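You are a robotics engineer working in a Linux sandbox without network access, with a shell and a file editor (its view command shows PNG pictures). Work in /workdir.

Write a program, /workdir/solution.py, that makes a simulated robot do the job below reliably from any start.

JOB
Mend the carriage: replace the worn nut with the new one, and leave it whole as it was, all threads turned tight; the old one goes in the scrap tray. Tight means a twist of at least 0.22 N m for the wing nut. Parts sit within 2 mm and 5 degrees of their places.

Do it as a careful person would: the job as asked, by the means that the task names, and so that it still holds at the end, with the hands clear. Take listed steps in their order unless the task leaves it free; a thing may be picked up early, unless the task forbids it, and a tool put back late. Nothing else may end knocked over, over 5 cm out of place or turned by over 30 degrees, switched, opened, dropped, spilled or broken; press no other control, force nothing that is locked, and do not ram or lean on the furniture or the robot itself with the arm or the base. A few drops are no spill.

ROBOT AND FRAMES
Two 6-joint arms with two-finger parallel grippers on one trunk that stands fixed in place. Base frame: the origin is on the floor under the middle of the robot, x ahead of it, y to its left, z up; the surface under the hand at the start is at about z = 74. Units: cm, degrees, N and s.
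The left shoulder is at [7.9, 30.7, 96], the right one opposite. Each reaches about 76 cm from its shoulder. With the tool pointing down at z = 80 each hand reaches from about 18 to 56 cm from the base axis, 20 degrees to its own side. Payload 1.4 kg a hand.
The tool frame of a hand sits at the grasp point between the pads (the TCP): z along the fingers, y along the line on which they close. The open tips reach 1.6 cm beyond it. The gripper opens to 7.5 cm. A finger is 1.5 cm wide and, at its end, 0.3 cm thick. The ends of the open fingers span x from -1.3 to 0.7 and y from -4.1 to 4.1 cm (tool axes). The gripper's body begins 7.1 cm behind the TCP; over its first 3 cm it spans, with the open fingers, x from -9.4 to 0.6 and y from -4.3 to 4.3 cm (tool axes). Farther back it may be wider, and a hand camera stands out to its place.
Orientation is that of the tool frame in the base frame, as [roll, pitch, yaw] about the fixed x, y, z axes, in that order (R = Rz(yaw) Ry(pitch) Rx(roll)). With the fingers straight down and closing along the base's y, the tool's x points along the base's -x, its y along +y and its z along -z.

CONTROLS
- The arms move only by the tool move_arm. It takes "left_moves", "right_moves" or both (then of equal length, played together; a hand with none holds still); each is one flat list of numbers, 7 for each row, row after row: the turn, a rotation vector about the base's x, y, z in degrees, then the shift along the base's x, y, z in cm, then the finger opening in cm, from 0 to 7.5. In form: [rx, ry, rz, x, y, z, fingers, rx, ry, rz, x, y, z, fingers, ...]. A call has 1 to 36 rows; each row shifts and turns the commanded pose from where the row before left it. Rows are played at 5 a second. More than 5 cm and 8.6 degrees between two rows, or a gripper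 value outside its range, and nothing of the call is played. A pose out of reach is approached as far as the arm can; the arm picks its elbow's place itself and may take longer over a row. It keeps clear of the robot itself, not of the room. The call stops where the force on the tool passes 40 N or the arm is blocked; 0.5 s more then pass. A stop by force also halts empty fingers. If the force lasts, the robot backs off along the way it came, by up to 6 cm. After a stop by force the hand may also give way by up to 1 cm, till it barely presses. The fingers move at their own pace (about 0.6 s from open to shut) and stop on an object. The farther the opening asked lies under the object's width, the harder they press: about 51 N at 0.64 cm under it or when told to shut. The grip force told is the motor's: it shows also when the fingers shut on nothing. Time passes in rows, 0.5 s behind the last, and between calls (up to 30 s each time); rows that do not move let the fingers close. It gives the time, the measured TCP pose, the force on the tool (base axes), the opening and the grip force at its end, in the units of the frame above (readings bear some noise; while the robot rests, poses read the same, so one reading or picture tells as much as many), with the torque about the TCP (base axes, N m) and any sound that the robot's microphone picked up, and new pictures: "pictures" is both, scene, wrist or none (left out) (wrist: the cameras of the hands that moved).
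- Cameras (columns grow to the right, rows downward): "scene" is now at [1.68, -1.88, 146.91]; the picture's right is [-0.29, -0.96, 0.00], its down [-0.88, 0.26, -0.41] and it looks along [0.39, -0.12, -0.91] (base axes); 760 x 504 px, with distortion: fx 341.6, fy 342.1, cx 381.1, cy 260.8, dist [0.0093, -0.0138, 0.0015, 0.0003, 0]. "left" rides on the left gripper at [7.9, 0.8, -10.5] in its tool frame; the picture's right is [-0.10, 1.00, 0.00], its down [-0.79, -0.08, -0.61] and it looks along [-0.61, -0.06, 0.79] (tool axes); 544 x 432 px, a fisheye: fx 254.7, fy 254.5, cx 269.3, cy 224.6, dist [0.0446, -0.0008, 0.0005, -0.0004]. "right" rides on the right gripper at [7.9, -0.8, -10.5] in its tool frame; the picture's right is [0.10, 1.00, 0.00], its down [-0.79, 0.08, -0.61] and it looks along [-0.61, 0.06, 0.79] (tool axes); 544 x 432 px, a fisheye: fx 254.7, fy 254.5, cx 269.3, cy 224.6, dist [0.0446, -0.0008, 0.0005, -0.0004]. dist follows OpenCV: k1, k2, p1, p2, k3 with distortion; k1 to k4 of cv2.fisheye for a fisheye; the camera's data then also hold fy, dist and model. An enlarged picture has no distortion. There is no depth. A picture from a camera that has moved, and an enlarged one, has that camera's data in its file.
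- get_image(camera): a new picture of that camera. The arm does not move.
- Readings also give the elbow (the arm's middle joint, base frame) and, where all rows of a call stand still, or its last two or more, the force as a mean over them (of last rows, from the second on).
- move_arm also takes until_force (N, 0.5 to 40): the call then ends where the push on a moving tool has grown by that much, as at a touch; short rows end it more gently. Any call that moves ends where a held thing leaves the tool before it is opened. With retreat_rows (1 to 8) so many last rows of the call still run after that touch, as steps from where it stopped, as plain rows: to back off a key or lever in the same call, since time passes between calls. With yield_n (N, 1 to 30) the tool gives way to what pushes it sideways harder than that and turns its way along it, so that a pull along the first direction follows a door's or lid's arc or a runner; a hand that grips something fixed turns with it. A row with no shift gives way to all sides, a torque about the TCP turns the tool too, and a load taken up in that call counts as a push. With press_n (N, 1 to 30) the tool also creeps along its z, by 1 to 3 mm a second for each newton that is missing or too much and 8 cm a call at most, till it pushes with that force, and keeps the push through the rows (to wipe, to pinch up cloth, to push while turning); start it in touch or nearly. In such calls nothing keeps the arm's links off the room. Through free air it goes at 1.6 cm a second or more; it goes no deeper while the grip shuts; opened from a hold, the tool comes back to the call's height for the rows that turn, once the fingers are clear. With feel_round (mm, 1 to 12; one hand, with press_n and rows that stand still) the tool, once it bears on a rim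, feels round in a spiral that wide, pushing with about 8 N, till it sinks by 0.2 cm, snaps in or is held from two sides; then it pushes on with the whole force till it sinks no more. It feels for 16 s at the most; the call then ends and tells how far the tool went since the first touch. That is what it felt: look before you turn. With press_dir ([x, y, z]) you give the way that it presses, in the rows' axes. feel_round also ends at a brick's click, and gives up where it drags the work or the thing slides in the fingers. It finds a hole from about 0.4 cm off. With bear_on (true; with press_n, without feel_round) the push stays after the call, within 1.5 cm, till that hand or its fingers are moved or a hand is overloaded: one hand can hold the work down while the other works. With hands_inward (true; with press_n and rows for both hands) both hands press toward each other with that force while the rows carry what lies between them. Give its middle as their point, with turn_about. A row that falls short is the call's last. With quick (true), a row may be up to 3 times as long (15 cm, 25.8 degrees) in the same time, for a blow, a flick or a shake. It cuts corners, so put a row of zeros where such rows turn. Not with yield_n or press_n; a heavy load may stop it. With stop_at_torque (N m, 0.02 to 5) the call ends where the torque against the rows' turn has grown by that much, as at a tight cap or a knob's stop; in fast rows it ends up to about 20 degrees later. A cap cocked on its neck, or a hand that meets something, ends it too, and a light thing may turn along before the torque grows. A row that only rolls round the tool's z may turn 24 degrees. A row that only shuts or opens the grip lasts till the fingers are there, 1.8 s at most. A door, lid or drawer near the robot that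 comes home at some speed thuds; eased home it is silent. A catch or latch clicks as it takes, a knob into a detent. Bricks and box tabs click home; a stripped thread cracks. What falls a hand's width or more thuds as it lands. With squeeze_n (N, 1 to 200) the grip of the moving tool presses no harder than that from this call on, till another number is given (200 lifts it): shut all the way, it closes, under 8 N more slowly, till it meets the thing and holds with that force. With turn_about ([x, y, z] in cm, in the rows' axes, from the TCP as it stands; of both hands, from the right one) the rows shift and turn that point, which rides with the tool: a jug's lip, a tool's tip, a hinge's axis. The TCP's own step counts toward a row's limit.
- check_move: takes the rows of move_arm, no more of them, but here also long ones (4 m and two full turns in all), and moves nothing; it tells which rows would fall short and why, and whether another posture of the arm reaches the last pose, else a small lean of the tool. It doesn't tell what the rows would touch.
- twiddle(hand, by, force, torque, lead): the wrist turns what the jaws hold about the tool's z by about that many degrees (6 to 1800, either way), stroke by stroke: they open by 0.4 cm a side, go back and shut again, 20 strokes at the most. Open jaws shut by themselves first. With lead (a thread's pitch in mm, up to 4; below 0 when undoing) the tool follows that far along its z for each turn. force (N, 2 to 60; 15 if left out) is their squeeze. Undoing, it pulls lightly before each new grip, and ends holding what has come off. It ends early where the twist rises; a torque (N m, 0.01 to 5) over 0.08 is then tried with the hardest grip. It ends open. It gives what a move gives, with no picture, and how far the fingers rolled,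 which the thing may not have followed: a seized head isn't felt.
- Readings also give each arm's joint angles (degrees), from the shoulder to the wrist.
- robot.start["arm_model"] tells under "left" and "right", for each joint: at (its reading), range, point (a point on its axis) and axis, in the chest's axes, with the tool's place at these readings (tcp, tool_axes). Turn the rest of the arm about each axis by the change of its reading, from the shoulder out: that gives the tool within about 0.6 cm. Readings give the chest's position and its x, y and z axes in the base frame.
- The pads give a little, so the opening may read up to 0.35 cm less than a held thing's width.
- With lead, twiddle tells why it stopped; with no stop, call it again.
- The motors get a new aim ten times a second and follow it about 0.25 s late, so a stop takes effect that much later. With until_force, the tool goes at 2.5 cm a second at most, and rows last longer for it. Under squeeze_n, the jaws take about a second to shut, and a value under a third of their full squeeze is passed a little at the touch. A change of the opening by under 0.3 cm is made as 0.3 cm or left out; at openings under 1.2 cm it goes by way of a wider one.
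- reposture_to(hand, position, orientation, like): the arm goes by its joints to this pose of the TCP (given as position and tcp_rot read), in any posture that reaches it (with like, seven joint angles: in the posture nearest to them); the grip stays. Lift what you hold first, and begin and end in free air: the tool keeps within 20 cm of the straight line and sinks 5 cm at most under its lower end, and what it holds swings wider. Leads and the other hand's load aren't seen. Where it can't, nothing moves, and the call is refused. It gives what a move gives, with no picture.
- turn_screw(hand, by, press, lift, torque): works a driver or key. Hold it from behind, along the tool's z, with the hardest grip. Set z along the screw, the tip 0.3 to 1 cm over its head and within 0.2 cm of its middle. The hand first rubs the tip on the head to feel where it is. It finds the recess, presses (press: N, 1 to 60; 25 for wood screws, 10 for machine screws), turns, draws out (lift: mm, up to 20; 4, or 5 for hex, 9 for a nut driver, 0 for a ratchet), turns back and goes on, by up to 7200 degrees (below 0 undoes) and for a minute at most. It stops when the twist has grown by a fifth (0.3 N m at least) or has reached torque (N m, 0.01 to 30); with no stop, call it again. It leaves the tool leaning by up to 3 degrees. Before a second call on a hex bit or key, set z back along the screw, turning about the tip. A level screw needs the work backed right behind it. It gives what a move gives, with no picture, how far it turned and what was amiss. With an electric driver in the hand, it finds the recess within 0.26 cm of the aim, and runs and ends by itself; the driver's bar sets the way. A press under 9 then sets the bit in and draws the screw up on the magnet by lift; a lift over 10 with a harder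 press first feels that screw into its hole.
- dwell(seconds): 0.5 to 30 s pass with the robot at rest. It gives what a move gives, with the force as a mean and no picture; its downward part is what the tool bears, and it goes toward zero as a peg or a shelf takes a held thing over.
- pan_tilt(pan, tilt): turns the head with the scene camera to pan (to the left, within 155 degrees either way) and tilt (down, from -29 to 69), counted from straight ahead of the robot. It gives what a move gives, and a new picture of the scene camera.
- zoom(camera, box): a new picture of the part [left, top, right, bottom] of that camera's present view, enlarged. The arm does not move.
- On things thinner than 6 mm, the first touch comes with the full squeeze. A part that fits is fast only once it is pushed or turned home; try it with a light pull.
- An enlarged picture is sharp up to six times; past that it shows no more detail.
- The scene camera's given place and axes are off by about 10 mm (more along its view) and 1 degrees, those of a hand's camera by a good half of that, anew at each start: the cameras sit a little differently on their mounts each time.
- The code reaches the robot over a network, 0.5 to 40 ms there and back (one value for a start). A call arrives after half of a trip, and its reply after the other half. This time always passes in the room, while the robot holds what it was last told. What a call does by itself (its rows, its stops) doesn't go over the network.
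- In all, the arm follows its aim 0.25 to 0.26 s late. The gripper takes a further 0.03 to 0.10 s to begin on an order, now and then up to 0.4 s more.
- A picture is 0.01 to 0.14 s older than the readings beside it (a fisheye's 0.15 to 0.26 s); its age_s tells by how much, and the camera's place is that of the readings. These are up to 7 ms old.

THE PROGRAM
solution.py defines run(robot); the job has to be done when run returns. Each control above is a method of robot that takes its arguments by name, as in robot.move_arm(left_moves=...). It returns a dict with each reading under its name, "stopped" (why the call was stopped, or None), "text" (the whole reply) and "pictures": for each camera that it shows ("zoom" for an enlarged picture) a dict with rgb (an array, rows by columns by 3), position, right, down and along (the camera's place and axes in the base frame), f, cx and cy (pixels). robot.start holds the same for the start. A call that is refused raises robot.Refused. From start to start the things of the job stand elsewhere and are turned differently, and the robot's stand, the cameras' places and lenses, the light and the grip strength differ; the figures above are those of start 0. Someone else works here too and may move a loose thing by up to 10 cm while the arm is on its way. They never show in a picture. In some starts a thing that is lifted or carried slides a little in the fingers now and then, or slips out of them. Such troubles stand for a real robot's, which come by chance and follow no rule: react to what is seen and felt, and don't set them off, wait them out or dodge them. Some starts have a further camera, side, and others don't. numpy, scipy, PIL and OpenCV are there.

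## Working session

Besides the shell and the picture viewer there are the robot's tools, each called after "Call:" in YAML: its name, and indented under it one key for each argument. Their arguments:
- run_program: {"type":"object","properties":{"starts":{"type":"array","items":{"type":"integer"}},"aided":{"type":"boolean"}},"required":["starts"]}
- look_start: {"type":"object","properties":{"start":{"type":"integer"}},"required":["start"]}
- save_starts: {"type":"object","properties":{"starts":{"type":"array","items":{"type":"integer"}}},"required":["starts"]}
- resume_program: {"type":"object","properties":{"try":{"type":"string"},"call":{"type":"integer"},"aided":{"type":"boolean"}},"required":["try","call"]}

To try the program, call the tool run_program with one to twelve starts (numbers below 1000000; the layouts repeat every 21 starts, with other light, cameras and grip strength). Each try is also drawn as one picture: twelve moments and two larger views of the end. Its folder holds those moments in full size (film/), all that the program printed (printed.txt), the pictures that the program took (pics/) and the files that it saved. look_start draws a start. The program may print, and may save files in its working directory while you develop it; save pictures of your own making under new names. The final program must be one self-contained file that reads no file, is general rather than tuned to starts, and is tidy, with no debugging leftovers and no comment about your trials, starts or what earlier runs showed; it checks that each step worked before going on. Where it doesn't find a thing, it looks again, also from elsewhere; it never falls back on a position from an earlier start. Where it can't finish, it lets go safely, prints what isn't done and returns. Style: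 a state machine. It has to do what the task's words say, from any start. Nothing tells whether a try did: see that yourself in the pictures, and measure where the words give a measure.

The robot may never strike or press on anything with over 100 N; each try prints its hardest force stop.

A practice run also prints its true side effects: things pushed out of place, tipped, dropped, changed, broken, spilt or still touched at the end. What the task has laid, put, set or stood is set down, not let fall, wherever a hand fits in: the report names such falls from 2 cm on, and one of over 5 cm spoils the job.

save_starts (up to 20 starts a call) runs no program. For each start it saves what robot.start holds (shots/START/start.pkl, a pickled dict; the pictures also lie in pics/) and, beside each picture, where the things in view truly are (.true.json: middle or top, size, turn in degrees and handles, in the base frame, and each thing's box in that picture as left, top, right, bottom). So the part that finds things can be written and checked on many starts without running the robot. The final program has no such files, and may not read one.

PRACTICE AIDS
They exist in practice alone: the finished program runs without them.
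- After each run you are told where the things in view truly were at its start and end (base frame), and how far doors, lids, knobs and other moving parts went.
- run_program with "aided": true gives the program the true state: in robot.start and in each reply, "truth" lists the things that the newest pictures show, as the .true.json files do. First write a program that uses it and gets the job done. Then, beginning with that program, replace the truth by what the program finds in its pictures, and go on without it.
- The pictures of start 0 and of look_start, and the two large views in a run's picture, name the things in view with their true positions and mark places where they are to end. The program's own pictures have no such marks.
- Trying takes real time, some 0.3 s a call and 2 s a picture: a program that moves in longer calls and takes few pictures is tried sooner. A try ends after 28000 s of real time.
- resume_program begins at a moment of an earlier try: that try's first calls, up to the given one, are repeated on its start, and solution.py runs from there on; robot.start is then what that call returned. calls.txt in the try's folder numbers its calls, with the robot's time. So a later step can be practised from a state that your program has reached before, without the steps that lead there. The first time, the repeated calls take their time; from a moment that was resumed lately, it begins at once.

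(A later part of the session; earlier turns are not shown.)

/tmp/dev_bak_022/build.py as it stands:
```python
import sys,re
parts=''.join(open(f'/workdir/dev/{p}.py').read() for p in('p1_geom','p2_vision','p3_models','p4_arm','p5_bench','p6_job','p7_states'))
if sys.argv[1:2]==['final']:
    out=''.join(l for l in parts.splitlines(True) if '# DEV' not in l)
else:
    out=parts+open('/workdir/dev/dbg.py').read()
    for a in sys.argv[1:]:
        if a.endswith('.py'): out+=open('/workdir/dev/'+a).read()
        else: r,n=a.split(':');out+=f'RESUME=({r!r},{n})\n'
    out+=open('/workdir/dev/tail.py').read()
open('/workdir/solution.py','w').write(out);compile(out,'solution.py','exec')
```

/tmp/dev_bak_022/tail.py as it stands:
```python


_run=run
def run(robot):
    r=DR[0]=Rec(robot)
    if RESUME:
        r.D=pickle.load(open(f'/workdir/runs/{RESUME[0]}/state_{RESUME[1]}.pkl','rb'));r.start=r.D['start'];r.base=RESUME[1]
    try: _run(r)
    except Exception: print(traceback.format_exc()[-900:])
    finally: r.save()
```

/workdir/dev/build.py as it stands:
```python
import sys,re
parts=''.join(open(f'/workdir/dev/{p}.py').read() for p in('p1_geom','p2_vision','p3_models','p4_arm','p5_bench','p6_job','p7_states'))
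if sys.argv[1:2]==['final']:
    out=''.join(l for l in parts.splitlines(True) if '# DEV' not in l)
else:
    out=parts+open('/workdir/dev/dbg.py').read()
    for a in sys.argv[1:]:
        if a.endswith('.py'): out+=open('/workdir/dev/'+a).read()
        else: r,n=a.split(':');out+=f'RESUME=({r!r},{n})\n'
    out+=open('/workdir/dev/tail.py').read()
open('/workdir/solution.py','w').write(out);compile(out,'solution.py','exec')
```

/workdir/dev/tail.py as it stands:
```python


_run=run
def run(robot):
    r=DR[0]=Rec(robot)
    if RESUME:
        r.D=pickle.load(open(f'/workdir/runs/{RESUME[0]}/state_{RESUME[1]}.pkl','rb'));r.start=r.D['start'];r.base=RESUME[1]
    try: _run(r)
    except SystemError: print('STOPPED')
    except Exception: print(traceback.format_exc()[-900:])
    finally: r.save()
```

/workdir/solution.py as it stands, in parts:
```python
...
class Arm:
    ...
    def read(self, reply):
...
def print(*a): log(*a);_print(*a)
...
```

Call:
run_program:
  starts: [305,308,309,311,318,315,319,320]
  aided: true

```text
start 305: the program ran to its end; ended at 1445 s after 1083 calls; force stops 0; side effects: none; picture: runs/066_start305/film.png
truly, at the start (base frame, cm): new nut middle [34.2, 20.6, 76.0], turned 153.0 degrees; keeper plate middle [53.5, 17.0, 78.4], turned -90.0 degrees; wing nut middle [53.5, 23.4, 79.9], turned -90.0 degrees; wing nut middle [53.5, 10.6, 79.9], turned -90.0 degrees; worn nut middle [53.5, 17.0, 79.2], turned -90.0 degrees; scrap tray top [56.0, -19.0, 74.4], turned -93.0 degrees; scrap tray middle [56.0, -19.0, 75.4], turned -93.0 degrees
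truly, at the end (base frame, cm): new nut middle [53.5, 17.0, 79.2], turned -88.0 degrees; keeper plate middle [35.1, 32.7, 74.4], turned -90.0 degrees; wing nut middle [42.4, 26.7, 75.1], turned 66.0 degrees; wing nut middle [38.8, 11.4, 75.1], turned -23.0 degrees; worn nut middle [56.5, -19.0, 76.4], turned -150.0 degrees; scrap tray top [56.0, -19.0, 74.4], turned -93.0 degrees; scrap tray middle [56.0, -19.0, 75.4], turned -93.0 degrees
OK   keeper plate 650..675 from [-0.56 -0.02  9.32] h-0.3 t0.9 | [-8.55 -0.09  0.04] h2.5 t0.4
OK   keeper plate 734..750 from [-1.01 -0.23  9.31] h-0.3 t0.7 | [-8.72  1.01  0.  ] h-9.9 t0.0
OK   keeper plate 809..868 from [-0.71 -0.24  8.66] h-0.2 t0.6 | [-7.15  0.28  0.6 ] h0.3 t13.5
OK   keeper plate 891..907 from [-0.52 -0.75  9.39] h-0.0 t1.2 | [-8.02 -1.43  0.  ] h2.6 t0.0
OK   keeper plate 962..978 from [-1.22  0.25  9.52] h-0.4 t1.0 | [-8.16 -0.46  0.  ] h-4.0 t0.0
OK   keeper plate 1031..1083 from [-1.33  0.21  9.19] h0.1 t1.0 | [-8.89  2.83  0.74] h-14.9 t3.8
STOPPED

start 308: the program ran to its end; ended at 1068 s after 686 calls; force stops 0; side effects: carriage keeper is still touched; picture: runs/066_start308/film.png
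truly, at the start (base frame, cm): new nut middle [47.1, 25.3, 76.0], turned -157.0 degrees; keeper plate middle [48.5, 2.0, 78.4], turned -90.0 degrees; wing nut middle [48.5, 8.4, 79.9], turned -90.0 degrees; wing nut middle [48.5, -4.4, 79.9], turned -90.0 degrees; worn nut middle [48.5, 2.0, 79.2], turned -90.0 degrees; scrap tray top [51.0, -34.0, 74.4], turned -93.0 degrees; scrap tray middle [51.0, -34.0, 75.4], turned -93.0 degrees
truly, at the end (base frame, cm): new nut middle [48.5, 2.0, 79.2], turned -91.0 degrees; keeper plate middle [36.5, 7.6, 76.0], turned -90.0 degrees; wing nut middle [34.1, 13.9, 74.8], turned -180.0 degrees; wing nut middle [33.7, -13.1, 75.1], turned 37.0 degrees; worn nut middle [51.7, -33.9, 76.4], turned -127.0 degrees; scrap tray top [51.0, -34.0, 74.4], turned -93.0 degrees; scrap tray middle [51.0, -34.0, 75.4], turned -93.0 degrees; leaflet middle [76.2, -8.6, 87.3], turned -90.0 degrees
  setback in recover the left arm was stopped: stopped in row 6 (left hand): the held thing left the tool; the commanded pose is now the measured one 547
  setback in recover the wing nut is not where it was 586
  setback in recover the keeper plate met something on its way down 677
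  setback in recover the wing nut has been moved 686
FAIL keeper plate 490..686 from [-0.63 -0.75  8.74] h-0.1 t0.4 | [-8.49 -1.2   0.64] h19.3 t8.6
STOPPED

start 309: the program ran to its end; ended at 1234 s after 737 calls; force stops 0; side effects: none; picture: runs/066_start309/film.png
truly, at the start (base frame, cm): new nut middle [39.9, 21.7, 76.0], turned 148.0 degrees; keeper plate middle [53.5, 7.0, 78.4], turned -90.0 degrees; wing nut middle [53.5, 13.4, 79.9], turned -90.0 degrees; wing nut middle [53.5, 0.6, 79.9], turned -90.0 degrees; worn nut middle [53.5, 7.0, 79.2], turned -90.0 degrees; scrap tray top [56.0, -29.0, 74.4], turned -93.0 degrees; scrap tray middle [56.0, -29.0, 75.4], turned -93.0 degrees
truly, at the end (base frame, cm): new nut middle [53.5, 6.9, 79.2], turned 90.0 degrees; keeper plate middle [65.7, 4.4, 74.4], turned -77.0 degrees; wing nut middle [49.2, 23.9, 75.1], turned -6.0 degrees; wing nut middle [41.8, -0.8, 75.1], turned 94.0 degrees; worn nut middle [57.0, -28.9, 76.4], turned -122.0 degrees; scrap tray top [56.0, -29.0, 74.4], turned -93.0 degrees; leaflet middle [84.8, 14.2, 87.3], turned -103.0 degrees; scrap tray middle [56.0, -29.0, 75.4], turned -93.0 degrees
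take_off_plate: the left arm was stopped: stopped in row 7 (left hand): the held thing left the tool; the commanded pose is now the measured one
  at call 446
recover: the keeper plate slipped out of the fingers
OK   keeper plate 569..582 from [-0.82 -0.48  9.15] h-0.6 t0.6 | [-7.82 -0.49  0.  ] h2.8 t0.0
OK   keeper plate 641..654 from [-1.37 -0.16  9.3 ] h-0.0 t0.9 | [-8.44  1.65  0.  ] h2.0 t0.0
  setback in recover the keeper plate is not where it was 726
OK   keeper plate 712..734 from [ 0.89 -0.41  9.04] h0.3 t1.4 | [ 6.95 -0.1   0.83] h14.6 t11.1 > [12.3  -2.66  0.02] h12.6 t0.2
  setback the keeper plate cannot be reached 734
  setback the keeper plate cannot be reached 735
  setback the keeper plate cannot be reached 736
STOPPED

start 311: the program ran to its end; ended at 1448 s after 1028 calls; force stops 0; side effects: none; picture: runs/066_start311/film.png
truly, at the start (base frame, cm): new nut middle [53.1, 32.8, 76.0], turned 135.0 degrees; keeper plate middle [53.5, 12.0, 78.4], turned -90.0 degrees; wing nut middle [53.5, 18.4, 79.9], turned -90.0 degrees; wing nut middle [53.5, 5.6, 79.9], turned -90.0 degrees; worn nut middle [53.5, 12.0, 79.2], turned -90.0 degrees; scrap tray top [56.0, -24.0, 74.4], turned -93.0 degrees; scrap tray middle [56.0, -24.0, 75.4], turned -93.0 degrees
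truly, at the end (base frame, cm): new nut middle [53.5, 12.0, 79.2], turned 90.0 degrees; keeper plate middle [35.4, 8.3, 74.4], turned -90.0 degrees; wing nut middle [41.5, 18.5, 75.1], turned -16.0 degrees; wing nut middle [42.0, 6.5, 75.1], turned -62.0 degrees; worn nut middle [56.6, -24.2, 76.4], turned -129.0 degrees; scrap tray top [56.0, -24.0, 74.4], turned -93.0 degrees; scrap tray middle [56.0, -24.0, 75.4], turned -93.0 degrees; leaflet middle [74.1, 12.6, 87.3], turned -78.0 degrees
OK   keeper plate 621..672 from [-1.69 -0.2   8.96] h-0.1 t0.5 | [-7.16 -0.79  0.51] h0.0 t13.1
OK   keeper plate 694..744 from [-0.91 -0.91  8.98] h-0.0 t1.0 | [-6.53  0.41  0.62] h-0.0 t17.7
OK   keeper plate 767..817 from [-1.52  0.03  8.91] h-0.3 t0.9 | [-7.09  0.19  0.55] h-2.9 t14.5
OK   keeper plate 839..850 from [-0.35  0.45  8.81] h0.2 t0.6 | [-0.58  0.01  6.51] h-0.4 t51.0
OK   keeper plate 906..957 from [-0.38  0.32  8.96] h0.3 t0.6 | [-1.16 -0.33  6.39] h8.0 t57.1
OK   keeper plate 978..1028 from [-1.58 -0.6   8.95] h-0.0 t0.8 | [-6.46 -0.87  0.6 ] h-0.4 t16.1
STOPPED

start 318: the program ran to its end; ended at 1135 s after 793 calls; force stops 0; side effects: none; picture: runs/066_start318/film.png
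truly, at the start (base frame, cm): new nut middle [52.7, 20.8, 76.0], turned -151.0 degrees; keeper plate middle [48.5, -3.0, 78.4], turned -90.0 degrees; wing nut middle [48.5, 3.4, 79.9], turned -90.0 degrees; worn nut middle [48.5, -3.0, 79.2], turned -90.0 degrees; scrap tray top [51.0, -39.0, 74.4], turned -93.0 degrees; scrap tray middle [51.0, -39.0, 75.4], turned -93.0 degrees
truly, at the end (base frame, cm): new nut middle [48.5, -3.1, 79.2], turned -90.0 degrees; keeper plate middle [40.2, -0.7, 74.4], turned -85.0 degrees; wing nut middle [44.4, 14.0, 75.1], turned -24.0 degrees; wing nut middle [49.4, -20.4, 75.1], turned -167.0 degrees; scrap tray top [51.0, -39.0, 74.4], turned -93.0 degrees; leaflet middle [73.8, 8.9, 87.3], turned -107.0 degrees; scrap tray middle [51.0, -39.0, 75.4], turned -93.0 degrees
OK   keeper plate 477..485 from [-1.1   0.75  9.36] h0.2 t1.2 | [-9.46  1.07  0.  ] h9.4 t0.0
OK   keeper plate 508..517 from [-1.41 -0.06  9.41] h-0.3 t1.2 | [-8.71  1.24  0.  ] h6.2 t0.0
OK   keeper plate 579..630 from [-1.57 -0.17  9.17] h-0.2 t0.7 | [-6.1  -0.63  0.8 ] h0.2 t18.3
OK   keeper plate 651..659 from [-1.07  0.29  9.14] h0.3 t0.8 | [-8.34 -0.23  0.  ] h-6.7 t0.0
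OK   keeper plate 717..761 from [-1.29  0.54  9.21] h0.4 t1.1 | [-7.05  0.11  0.69] h2.6 t12.8
OK   keeper plate 785..793 from [-1.23 -0.13  8.63] h0.3 t0.8 | [-8.28  2.28  0.  ] h4.8 t0.0
STOPPED

start 315: the program ran to its end; ended at 1255 s after 928 calls; force stops 0; side effects: none; picture: runs/066_start315/film.png
truly, at the start (base frame, cm): new nut middle [62.6, -0.2, 76.0], turned -75.0 degrees; keeper plate middle [48.5, -8.0, 78.4], turned -90.0 degrees; wing nut middle [48.5, -1.6, 79.9], turned -90.0 degrees; wing nut middle [48.5, -14.4, 79.9], turned -90.0 degrees; worn nut middle [48.5, -8.0, 79.2], turned -90.0 degrees; scrap tray top [51.0, -44.0, 74.4], turned -93.0 degrees; scrap tray middle [51.0, -44.0, 75.4], turned -93.0 degrees
truly, at the end (base frame, cm): new nut middle [48.5, -8.0, 79.2], turned -90.0 degrees; keeper plate middle [39.5, -6.7, 75.0], turned -105.0 degrees; wing nut middle [35.0, -3.5, 75.1], turned -169.0 degrees; wing nut middle [48.7, -24.5, 75.1], turned -168.0 degrees; scrap tray top [51.0, -44.0, 74.4], turned -93.0 degrees
OK   keeper plate 504..515 from [-0.38  0.16  8.79] h0.4 t0.6 | [-0.99  0.05  6.48] h-2.5 t57.7
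OK   keeper plate 571..625 from [-1.22  0.2   8.72] h-0.1 t0.6 | [-7.2  -0.37  0.59] h-0.7 t15.3
OK   keeper plate 646..710 from [-0.4  -0.01  9.07] h0.0 t1.0 | [-7.63 -0.26  0.59] h2.6 t15.0
  setback in recover the right arm was stopped: stopped in row 7 (right hand): the held thing left the tool; the commanded pose is now the measured one 766
recover: the keeper plate slipped out of the fingers
OK   keeper plate 730..819 from [-0.38 -0.02  8.88] h0.2 t0.8 | [-7.23  0.37  0.6 ] h-2.9 t12.5 > [-7.02 -0.06  0.63] h-3.2 t14.2
OK   keeper plate 840..892 from [-1.19 -0.5   8.97] h-0.3 t0.4 | [-7.55 -0.7   0.56] h-2.8 t12.4
OK   keeper plate 916..928 from [-1.42 -0.22  8.92] h-0.2 t0.8 | [-8.97  1.28  0.  ] h-14.7 t0.0
STOPPED

start 319: the program ran to its end; ended at 1224 s after 880 calls; force stops 0; side effects: none; picture: runs/066_start319/film.png
truly, at the start (base frame, cm): new nut middle [34.4, 23.9, 76.0], turned -9.0 degrees; keeper plate middle [48.5, 12.0, 78.4], turned -90.0 degrees; wing nut middle [48.5, 18.4, 79.9], turned -90.0 degrees; wing nut middle [48.5, 5.6, 79.9], turned -90.0 degrees; worn nut middle [48.5, 12.0, 79.2], turned -90.0 degrees; scrap tray top [51.0, -24.0, 74.4], turned -93.0 degrees; scrap tray middle [51.0, -24.0, 75.4], turned -93.0 degrees; leaflet middle [70.8, 26.0, 87.3], turned -89.0 degrees
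truly, at the end (base frame, cm): new nut middle [48.5, 12.1, 79.2], turned -92.0 degrees; keeper plate middle [39.2, 11.4, 74.4], turned -93.0 degrees; wing nut middle [48.4, 28.4, 75.1], turned 3.0 degrees; wing nut middle [45.2, -4.7, 75.1], turned -38.0 degrees; worn nut middle [51.7, -24.0, 76.4], turned -121.0 degrees; scrap tray top [51.0, -24.0, 74.4], turned -93.0 degrees; scrap tray middle [51.0, -24.0, 75.4], turned -93.0 degrees; leaflet middle [70.8, 26.0, 87.3], turned -89.0 degrees
  setback the left arm was stopped: stopped in row 11 (left hand): the held thing left the tool; the commanded pose is now the measured one 503
recover: the keeper plate slipped out of the fingers
OK   keeper plate 574..623 from [-0.62 -0.43  8.98] h0.3 t0.6 | [-6.28 -0.07  0.74] h-0.3 t18.6
  setback the left arm was stopped: stopped in row 9 (left hand): the held thing left the tool; the commanded pose is now the measured one 646
recover: the keeper plate slipped out of the fingers
OK   keeper plate 722..774 from [-0.51 -0.19  9.07] h-0.1 t0.8 | [-1.17  0.15  6.25] h-7.2 t55.2
OK   keeper plate 798..852 from [-0.36 -0.4   8.91] h-0.2 t0.7 | [-1.16  0.08  6.27] h-3.3 t55.9
  setback the left arm was stopped: stopped in row 5 (left hand): the held thing left the tool; the commanded pose is now the measured one 872
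recover: the keeper plate slipped out of the fingers
STOPPED

start 320: the program ran to its end; ended at 925 s after 610 calls; force stops 0; side effects: none; picture: runs/066_start320/film.png
truly, at the start (base frame, cm): new nut middle [51.8, 33.1, 76.0], turned -32.0 degrees; keeper plate middle [48.5, 2.0, 78.4], turned -90.0 degrees; wing nut middle [48.5, 8.4, 79.9], turned -90.0 degrees; wing nut middle [48.5, -4.4, 79.9], turned -90.0 degrees; worn nut middle [48.5, 2.0, 79.2], turned -90.0 degrees; scrap tray top [51.0, -34.0, 74.4], turned -93.0 degrees; scrap tray middle [51.0, -34.0, 75.4], turned -93.0 degrees
truly, at the end (base frame, cm): new nut middle [48.5, 2.0, 79.2], turned -90.0 degrees; keeper plate middle [49.9, 2.1, 80.4], turned -85.0 degrees; wing nut middle [48.2, 18.4, 75.1], turned -17.0 degrees; wing nut middle [47.7, -14.4, 75.1], turned -160.0 degrees; worn nut middle [51.6, -34.2, 76.4], turned -127.0 degrees; scrap tray top [51.0, -34.0, 74.4], turned -93.0 degrees; leaflet middle [73.9, 14.0, 87.3], turned -73.0 degrees; scrap tray middle [51.0, -34.0, 75.4], turned -93.0 degrees
OK   keeper plate 478..496 from [-1.61 -0.11  8.88] h0.1 t0.8 | [-10.72   2.98   0.  ] h-1.4 t0.0
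OK   keeper plate 516..569 from [-0.83 -0.22  9.09] h-0.2 t0.5 | [-1.24 -0.02  6.32] h-8.6 t56.5
OK   keeper plate 593..607 from [0.67 0.14 8.5 ] h0.3 t0.5 | [ 0.86 -0.04  6.85] h3.7 t44.5
  setback the keeper plate cannot be reached 607
  setback the keeper plate cannot be reached 608
  setback the keeper plate cannot be reached 609
STOPPED
```

```bash
cd /workdir/dev; mkdir -p bak/067 && cp p*.py bak/067/; python3 build.py final; cp ../solution.py bak/067/; wc ../solution.py; awk 'length>120' ../solution.py; grep -n "DEV\|dplan\|dstate\|log(\|truth\|open(\|pickle" ../solution.py; python3 -m pyflakes ../solution.py 2>&1 | head; python3 - <<'E'
import ast,re
s=open('/workdir/solution.py').read();t=ast.parse(s)
names=[n.name for n in ast.walk(t) if isinstance(n,(ast.FunctionDef,ast.ClassDef))]
for n in t.body:
    if isinstance(n,ast.Assign):
        for x in ast.walk(n.targets[0]):
            if isinstance(x,ast.Name): names.append(x.id)
print('unused:',[n for n in names if len(re.findall(r'\b'+n+r'\b',s))<2])
E
sed -n 1,22p ../solution.py; tail -22 ../solution.py
```

```text
 1969 11023 90385 ../solution.py
809:    blueness = 2 * np.log((blue + 1) / (red + 1))
python3.13: No module named pyflakes
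unused: []
"""Mend the carriage: replace its worn nut, which goes in the scrap tray, and tighten both wing nuts again.

Every part is found by fitting its edges to the pictures of the hands' cameras. The carriage is fixed, so
each sighting of it also corrects the arm's idea of where its hand is. The job is a state machine (see Job
and run): a step that fails its check raises a Setback, the robot recovers, and the step is taken again.
"""
import copy
from dataclasses import dataclass, replace
from functools import partial
from itertools import product

import cv2
import numpy as np
from scipy.ndimage import gaussian_filter1d, maximum_filter1d
from scipy.spatial import ConvexHull

inv = np.linalg.inv
norm = np.linalg.norm


# ---------------------------------------------------------------- poses (cm, degrees)

                print(f'give_up: {trouble}')
        print('Not done:', ', '.join(STEPS[STEPS.index(state):]).replace('_', ' '))


STEPS = ['find_carriage', 'calibrate_arms', 'survey_table', 'take_off_wing_nuts', 'take_off_plate', 'scrap_worn_nut',
         'seat_new_nut', 'put_on_plate', 'put_on_wing_nuts', 'check_scrap_tray', 'clear_hands']
MOST_SETBACKS = 12


def run(robot):
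    job, state, setbacks, shaken = Job(robot), STEPS[0], 0, False
    while state != 'done' and setbacks < MOST_SETBACKS:
        try:
            if shaken:
                job.recover()
                shaken = False
            state = getattr(job, state)()
        except Exception as trouble:    # a refused call or a failed fit is a setback like any other
            print(f'{state}: {trouble}')
            setbacks, shaken = setbacks + 1, True
    if state != 'done':
        job.give_up(state)
```

Call:
run_program:
  starts: [420,421,422,423,424,425,426,427,428,429,430,431]

```text
start 420: the program ran to its end; ended at 1355 s after 946 calls; force stops 0; side effects: none; picture: runs/067_start420/film.png
truly, at the start (base frame, cm): new nut middle [62.6, -0.2, 76.0], turned -75.0 degrees; keeper plate middle [48.5, -8.0, 78.4], turned -90.0 degrees; wing nut middle [48.5, -1.6, 79.9], turned -90.0 degrees; wing nut middle [48.5, -14.4, 79.9], turned -90.0 degrees; worn nut middle [48.5, -8.0, 79.2], turned -90.0 degrees; scrap tray top [51.0, -44.0, 74.4], turned -93.0 degrees; scrap tray middle [51.0, -44.0, 75.4], turned -93.0 degrees
truly, at the end (base frame, cm): new nut middle [48.5, -7.9, 79.2], turned -90.0 degrees; keeper plate middle [48.5, -7.9, 78.4], turned -90.0 degrees; wing nut middle [48.5, -1.6, 79.9], turned -180.0 degrees; wing nut middle [48.5, -14.4, 79.9], turned 160.0 degrees; worn nut middle [51.3, -44.2, 76.4], turned -136.0 degrees; scrap tray top [51.0, -44.0, 74.4], turned -93.0 degrees; scrap tray middle [51.0, -44.0, 75.4], turned -93.0 degrees

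start 421: the program ran to its end; ended at 1530 s after 1139 calls; force stops 0; side effects: none; picture: runs/067_start421/film.png
truly, at the start (base frame, cm): new nut middle [50.1, 30.9, 76.0], turned -16.0 degrees; keeper plate middle [48.5, -8.0, 78.4], turned -90.0 degrees; wing nut middle [48.5, -1.6, 79.9], turned -90.0 degrees; wing nut middle [48.5, -14.4, 79.9], turned -90.0 degrees; worn nut middle [48.5, -8.0, 79.2], turned -90.0 degrees; scrap tray top [51.0, -44.0, 74.4], turned -93.0 degrees; scrap tray middle [51.0, -44.0, 75.4], turned -93.0 degrees; leaflet middle [72.0, -8.3, 87.3], turned -110.0 degrees
truly, at the end (base frame, cm): new nut middle [48.5, -8.1, 79.2], turned -90.0 degrees; keeper plate middle [48.5, -8.0, 78.4], turned -90.0 degrees; wing nut middle [48.5, -1.6, 79.9], turned -175.0 degrees; wing nut middle [48.5, -14.4, 79.9], turned 160.0 degrees; worn nut middle [51.7, -44.2, 76.4], turned -140.0 degrees; scrap tray top [51.0, -44.0, 74.4], turned -93.0 degrees; scrap tray middle [51.0, -44.0, 75.4], turned -93.0 degrees

start 422: the program ran to its end; ended at 1350 s after 923 calls; force stops 0; side effects: none; picture: runs/067_start422/film.png
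truly, at the start (base frame, cm): new nut middle [63.4, 18.4, 76.0], turned -161.0 degrees; keeper plate middle [48.5, -3.0, 78.4], turned -90.0 degrees; wing nut middle [48.5, 3.4, 79.9], turned -90.0 degrees; wing nut middle [48.5, -9.4, 79.9], turned -90.0 degrees; worn nut middle [48.5, -3.0, 79.2], turned -90.0 degrees; scrap tray top [51.0, -39.0, 74.4], turned -93.0 degrees; scrap tray middle [51.0, -39.0, 75.4], turned -93.0 degrees
truly, at the end (base frame, cm): new nut middle [48.5, -3.1, 79.2], turned -90.0 degrees; keeper plate middle [48.6, -3.0, 78.4], turned -90.0 degrees; wing nut middle [48.5, 3.4, 79.9], turned -50.0 degrees; wing nut middle [48.5, -9.4, 79.9], turned 159.0 degrees; worn nut middle [51.3, -39.3, 76.4], turned -134.0 degrees; scrap tray top [51.0, -39.0, 74.4], turned -93.0 degrees; scrap tray middle [51.0, -39.0, 75.4], turned -93.0 degrees
take_off_plate: the right arm was stopped: stopped in row 12 (right hand): the held thing left the tool; the commanded pose is now the measured one
recover: the keeper plate slipped out of the fingers

start 423: the program ran to its end; ended at 1356 s after 922 calls; force stops 0; side effects: none; picture: runs/067_start423/film.png
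truly, at the start (base frame, cm): new nut middle [52.7, 20.8, 76.0], turned -151.0 degrees; keeper plate middle [48.5, -3.0, 78.4], turned -90.0 degrees; wing nut middle [48.5, 3.4, 79.9], turned -90.0 degrees; wing nut middle [48.5, -9.4, 79.9], turned -90.0 degrees; worn nut middle [48.5, -3.0, 79.2], turned -90.0 degrees; scrap tray top [51.0, -39.0, 74.4], turned -93.0 degrees; scrap tray middle [51.0, -39.0, 75.4], turned -93.0 degrees
truly, at the end (base frame, cm): new nut middle [48.5, -3.0, 79.2], turned -90.0 degrees; keeper plate middle [48.6, -3.0, 78.4], turned -90.0 degrees; wing nut middle [48.5, 3.4, 79.9], turned -47.0 degrees; wing nut middle [48.5, -9.4, 79.9], turned 165.0 degrees; worn nut middle [51.5, -39.1, 76.4], turned -133.0 degrees; scrap tray top [51.0, -39.0, 74.4], turned -93.0 degrees; scrap tray middle [51.0, -39.0, 75.4], turned -93.0 degrees

start 424: the program ran to its end; ended at 1380 s after 949 calls; force stops 0; side effects: none; picture: runs/067_start424/film.png
truly, at the start (base frame, cm): new nut middle [34.4, 23.9, 76.0], turned -9.0 degrees; keeper plate middle [48.5, 12.0, 78.4], turned -90.0 degrees; wing nut middle [48.5, 18.4, 79.9], turned -90.0 degrees; wing nut middle [48.5, 5.6, 79.9], turned -90.0 degrees; worn nut middle [48.5, 12.0, 79.2], turned -90.0 degrees; scrap tray top [51.0, -24.0, 74.4], turned -93.0 degrees; scrap tray middle [51.0, -24.0, 75.4], turned -93.0 degrees; leaflet middle [70.8, 26.0, 87.3], turned -89.0 degrees
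truly, at the end (base frame, cm): new nut middle [48.5, 12.1, 79.2], turned -90.0 degrees; keeper plate middle [48.4, 12.1, 78.4], turned -90.0 degrees; wing nut middle [48.5, 18.4, 79.9], turned -49.0 degrees; wing nut middle [48.5, 5.6, 79.9], turned -62.0 degrees; worn nut middle [51.9, -23.8, 76.4], turned -117.0 degrees; scrap tray top [51.0, -24.0, 74.4], turned -93.0 degrees; scrap tray middle [51.0, -24.0, 75.4], turned -93.0 degrees; leaflet middle [70.8, 26.0, 87.3], turned -89.0 degrees

start 425: the program ran to its end; ended at 1390 s after 960 calls; force stops 0; side effects: none; picture: runs/067_start425/film.png
truly, at the start (base frame, cm): new nut middle [51.8, 33.1, 76.0], turned -32.0 degrees; keeper plate middle [48.5, 2.0, 78.4], turned -90.0 degrees; wing nut middle [48.5, 8.4, 79.9], turned -90.0 degrees; wing nut middle [48.5, -4.4, 79.9], turned -90.0 degrees; worn nut middle [48.5, 2.0, 79.2], turned -90.0 degrees; scrap tray top [51.0, -34.0, 74.4], turned -93.0 degrees; scrap tray middle [51.0, -34.0, 75.4], turned -93.0 degrees
truly, at the end (base frame, cm): new nut middle [48.5, 2.0, 79.2], turned -90.0 degrees; keeper plate middle [48.5, 2.0, 78.4], turned -90.0 degrees; wing nut middle [48.5, 8.4, 79.9], turned -50.0 degrees; wing nut middle [48.5, -4.4, 79.9], turned 162.0 degrees; worn nut middle [51.4, -34.1, 76.4], turned -133.0 degrees; scrap tray top [51.0, -34.0, 74.4], turned -93.0 degrees; scrap tray middle [51.0, -34.0, 75.4], turned -93.0 degrees

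start 426: the program ran to its end; ended at 1361 s after 955 calls; force stops 0; side effects: none; picture: runs/067_start426/film.png
truly, at the start (base frame, cm): new nut middle [61.5, 14.6, 76.0], turned -122.0 degrees; keeper plate middle [48.5, 12.0, 78.4], turned -90.0 degrees; wing nut middle [48.5, 18.4, 79.9], turned -90.0 degrees; wing nut middle [48.5, 5.6, 79.9], turned -90.0 degrees; worn nut middle [48.5, 12.0, 79.2], turned -90.0 degrees; scrap tray top [51.0, -24.0, 74.4], turned -93.0 degrees; scrap tray middle [51.0, -24.0, 75.4], turned -93.0 degrees
truly, at the end (base frame, cm): new nut middle [48.5, 11.9, 79.2], turned -91.0 degrees; keeper plate middle [48.5, 11.9, 78.4], turned -90.0 degrees; wing nut middle [48.5, 18.4, 79.9], turned -44.0 degrees; wing nut middle [48.5, 5.6, 79.9], turned -60.0 degrees; worn nut middle [51.8, -24.1, 76.4], turned -109.0 degrees; scrap tray top [51.0, -24.0, 74.4], turned -93.0 degrees; scrap tray middle [51.0, -24.0, 75.4], turned -93.0 degrees

start 427: the program ran to its end; ended at 1404 s after 990 calls; force stops 0; side effects: none; picture: runs/067_start427/film.png
truly, at the start (base frame, cm): new nut middle [51.3, 31.3, 76.0], turned 41.0 degrees; keeper plate middle [48.5, 12.0, 78.4], turned -90.0 degrees; wing nut middle [48.5, 18.4, 79.9], turned -90.0 degrees; wing nut middle [48.5, 5.6, 79.9], turned -90.0 degrees; worn nut middle [48.5, 12.0, 79.2], turned -90.0 degrees; scrap tray top [51.0, -24.0, 74.4], turned -93.0 degrees; scrap tray middle [51.0, -24.0, 75.4], turned -93.0 degrees
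truly, at the end (base frame, cm): new nut middle [48.5, 12.0, 79.2], turned 90.0 degrees; keeper plate middle [48.5, 12.0, 78.4], turned -90.0 degrees; wing nut middle [48.5, 18.4, 79.9], turned -49.0 degrees; wing nut middle [48.5, 5.6, 79.9], turned -67.0 degrees; worn nut middle [51.7, -24.0, 76.4], turned -130.0 degrees; scrap tray top [51.0, -24.0, 74.4], turned -93.0 degrees; scrap tray middle [51.0, -24.0, 75.4], turned -93.0 degrees

start 428: the program ran to its end; ended at 1384 s after 929 calls; force stops 0; side effects: none; picture: runs/067_start428/film.png
truly, at the start (base frame, cm): new nut middle [43.2, 28.9, 76.0], turned -153.0 degrees; keeper plate middle [48.5, 2.0, 78.4], turned -90.0 degrees; wing nut middle [48.5, 8.4, 79.9], turned -90.0 degrees; wing nut middle [48.5, -4.4, 79.9], turned -90.0 degrees; worn nut middle [48.5, 2.0, 79.2], turned -90.0 degrees; scrap tray top [51.0, -34.0, 74.4], turned -93.0 degrees; scrap tray middle [51.0, -34.0, 75.4], turned -93.0 degrees
truly, at the end (base frame, cm): new nut middle [48.5, 2.0, 79.2], turned -90.0 degrees; keeper plate middle [48.5, 2.1, 78.4], turned -90.0 degrees; wing nut middle [48.5, 8.4, 79.9], turned -53.0 degrees; wing nut middle [48.5, -4.4, 79.9], turned 160.0 degrees; worn nut middle [51.4, -34.1, 76.4], turned -127.0 degrees; scrap tray top [51.0, -34.0, 74.4], turned -93.0 degrees; scrap tray middle [51.0, -34.0, 75.4], turned -93.0 degrees

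start 429: the program ran to its end; ended at 1424 s after 1002 calls; force stops 0; side effects: none; picture: runs/067_start429/film.png
truly, at the start (base frame, cm): new nut middle [40.8, 19.6, 76.0], turned 40.0 degrees; keeper plate middle [53.5, 17.0, 78.4], turned -90.0 degrees; wing nut middle [53.5, 23.4, 79.9], turned -90.0 degrees; wing nut middle [53.5, 10.6, 79.9], turned -90.0 degrees; worn nut middle [53.5, 17.0, 79.2], turned -90.0 degrees; scrap tray top [56.0, -19.0, 74.4], turned -93.0 degrees; scrap tray middle [56.0, -19.0, 75.4], turned -93.0 degrees
truly, at the end (base frame, cm): new nut middle [53.5, 17.0, 79.2], turned 90.0 degrees; keeper plate middle [53.5, 17.0, 78.4], turned -90.0 degrees; wing nut middle [53.5, 23.4, 79.9], turned -43.0 degrees; wing nut middle [53.5, 10.6, 79.9], turned -61.0 degrees; worn nut middle [56.5, -19.2, 76.4], turned -131.0 degrees; scrap tray top [56.0, -19.0, 74.4], turned -93.0 degrees; scrap tray middle [56.0, -19.0, 75.4], turned -93.0 degrees
put_on_wing_nuts: the wing nut is not where it was

start 430: the program ran to its end; ended at 1386 s after 980 calls; force stops 0; side effects: none; picture: runs/067_start430/film.png
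truly, at the start (base frame, cm): new nut middle [34.6, 28.8, 76.0], turned 73.0 degrees; keeper plate middle [48.5, 12.0, 78.4], turned -90.0 degrees; wing nut middle [48.5, 18.4, 79.9], turned -90.0 degrees; wing nut middle [48.5, 5.6, 79.9], turned -90.0 degrees; worn nut middle [48.5, 12.0, 79.2], turned -90.0 degrees; scrap tray top [51.0, -24.0, 74.4], turned -93.0 degrees; scrap tray middle [51.0, -24.0, 75.4], turned -93.0 degrees
truly, at the end (base frame, cm): new nut middle [48.5, 12.1, 79.2], turned 90.0 degrees; keeper plate middle [48.4, 12.1, 78.4], turned -90.0 degrees; wing nut middle [48.5, 18.4, 79.9], turned -47.0 degrees; wing nut middle [48.5, 5.6, 79.9], turned -63.0 degrees; worn nut middle [52.2, -23.9, 76.4], turned -126.0 degrees; scrap tray top [51.0, -24.0, 74.4], turned -93.0 degrees; scrap tray middle [51.0, -24.0, 75.4], turned -93.0 degrees

start 431: the program ran to its end; ended at 1639 s after 1194 calls; force stops 0; side effects: none; picture: runs/067_start431/film.png
truly, at the start (base frame, cm): new nut middle [34.2, 20.6, 76.0], turned 153.0 degrees; keeper plate middle [53.5, 17.0, 78.4], turned -90.0 degrees; wing nut middle [53.5, 23.4, 79.9], turned -90.0 degrees; wing nut middle [53.5, 10.6, 79.9], turned -90.0 degrees; worn nut middle [53.5, 17.0, 79.2], turned -90.0 degrees; scrap tray top [56.0, -19.0, 74.4], turned -93.0 degrees; scrap tray middle [56.0, -19.0, 75.4], turned -93.0 degrees
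truly, at the end (base frame, cm): new nut middle [53.5, 17.0, 79.2], turned -90.0 degrees; keeper plate middle [53.4, 17.1, 78.4], turned -90.0 degrees; wing nut middle [53.5, 23.4, 79.9], turned -41.0 degrees; wing nut middle [53.5, 10.6, 79.9], turned -66.0 degrees; worn nut middle [56.2, -18.9, 76.4], turned -126.0 degrees; scrap tray top [56.0, -19.0, 74.4], turned -93.0 degrees; scrap tray middle [56.0, -19.0, 75.4], turned -93.0 degrees
put_on_plate: the wing nut has been moved
```

```bash
cd /workdir; cat /tmp/lastpics2.py; python3 /tmp/lastpics2.py 067 4; python3 /tmp/lastpics.py 067; ls -la pics/last*.png
```

```text
import glob,os,cv2,numpy as np,sys
ims=[]
for d in sorted(glob.glob('runs/%s_start*'%sys.argv[1])):
    fs=sorted(glob.glob(d+'/pics/*.png'),key=lambda f:int(os.path.basename(f).split('_')[0]))
    im=cv2.imread(fs[-int(sys.argv[2])]); im=cv2.resize(im,(480,400),interpolation=cv2.INTER_AREA)
    cv2.putText(im,d.split('start')[1],(5,22),0,.8,(0,255,255),2); ims.append(im)
while len(ims)%4: ims.append(np.zeros_like(ims[0]))
cv2.imwrite('pics/last2.png',np.vstack([np.hstack(ims[i:i+4]) for i in range(0,len(ims),4)]))
runs/067_start420 204 ['1001_zoom.png', '1006_zoom.png', '1007_zoom.png']
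runs/067_start421 250 ['1195_zoom.png', '1200_zoom.png', '1201_zoom.png']
runs/067_start422 200 ['976_zoom.png', '982_zoom.png', '983_zoom.png']
runs/067_start423 207 ['981_zoom.png', '982_zoom.png', '983_zoom.png']
runs/067_start424 208 ['1006_zoom.png', '1007_zoom.png', '1008_zoom.png']
runs/067_start425 207 ['1019_zoom.png', '1020_zoom.png', '1021_zoom.png']
runs/067_start426 214 ['1014_zoom.png', '1015_zoom.png', '1016_zoom.png']
runs/067_start427 233 ['1049_zoom.png', '1050_zoom.png', '1051_zoom.png']
runs/067_start428 204 ['987_zoom.png', '988_zoom.png', '989_zoom.png']
runs/067_start429 229 ['1062_zoom.png', '1063_zoom.png', '1064_zoom.png']
runs/067_start430 225 ['1038_zoom.png', '1039_zoom.png', '1040_zoom.png']
runs/067_start431 287 ['1257_zoom.png', '1258_zoom.png', '1259_zoom.png']
-rw-r--r-- 1 agent agent 2572914 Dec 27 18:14 pics/last.png
-rw-r--r-- 1 agent agent 2819063 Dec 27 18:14 pics/last2.png
```

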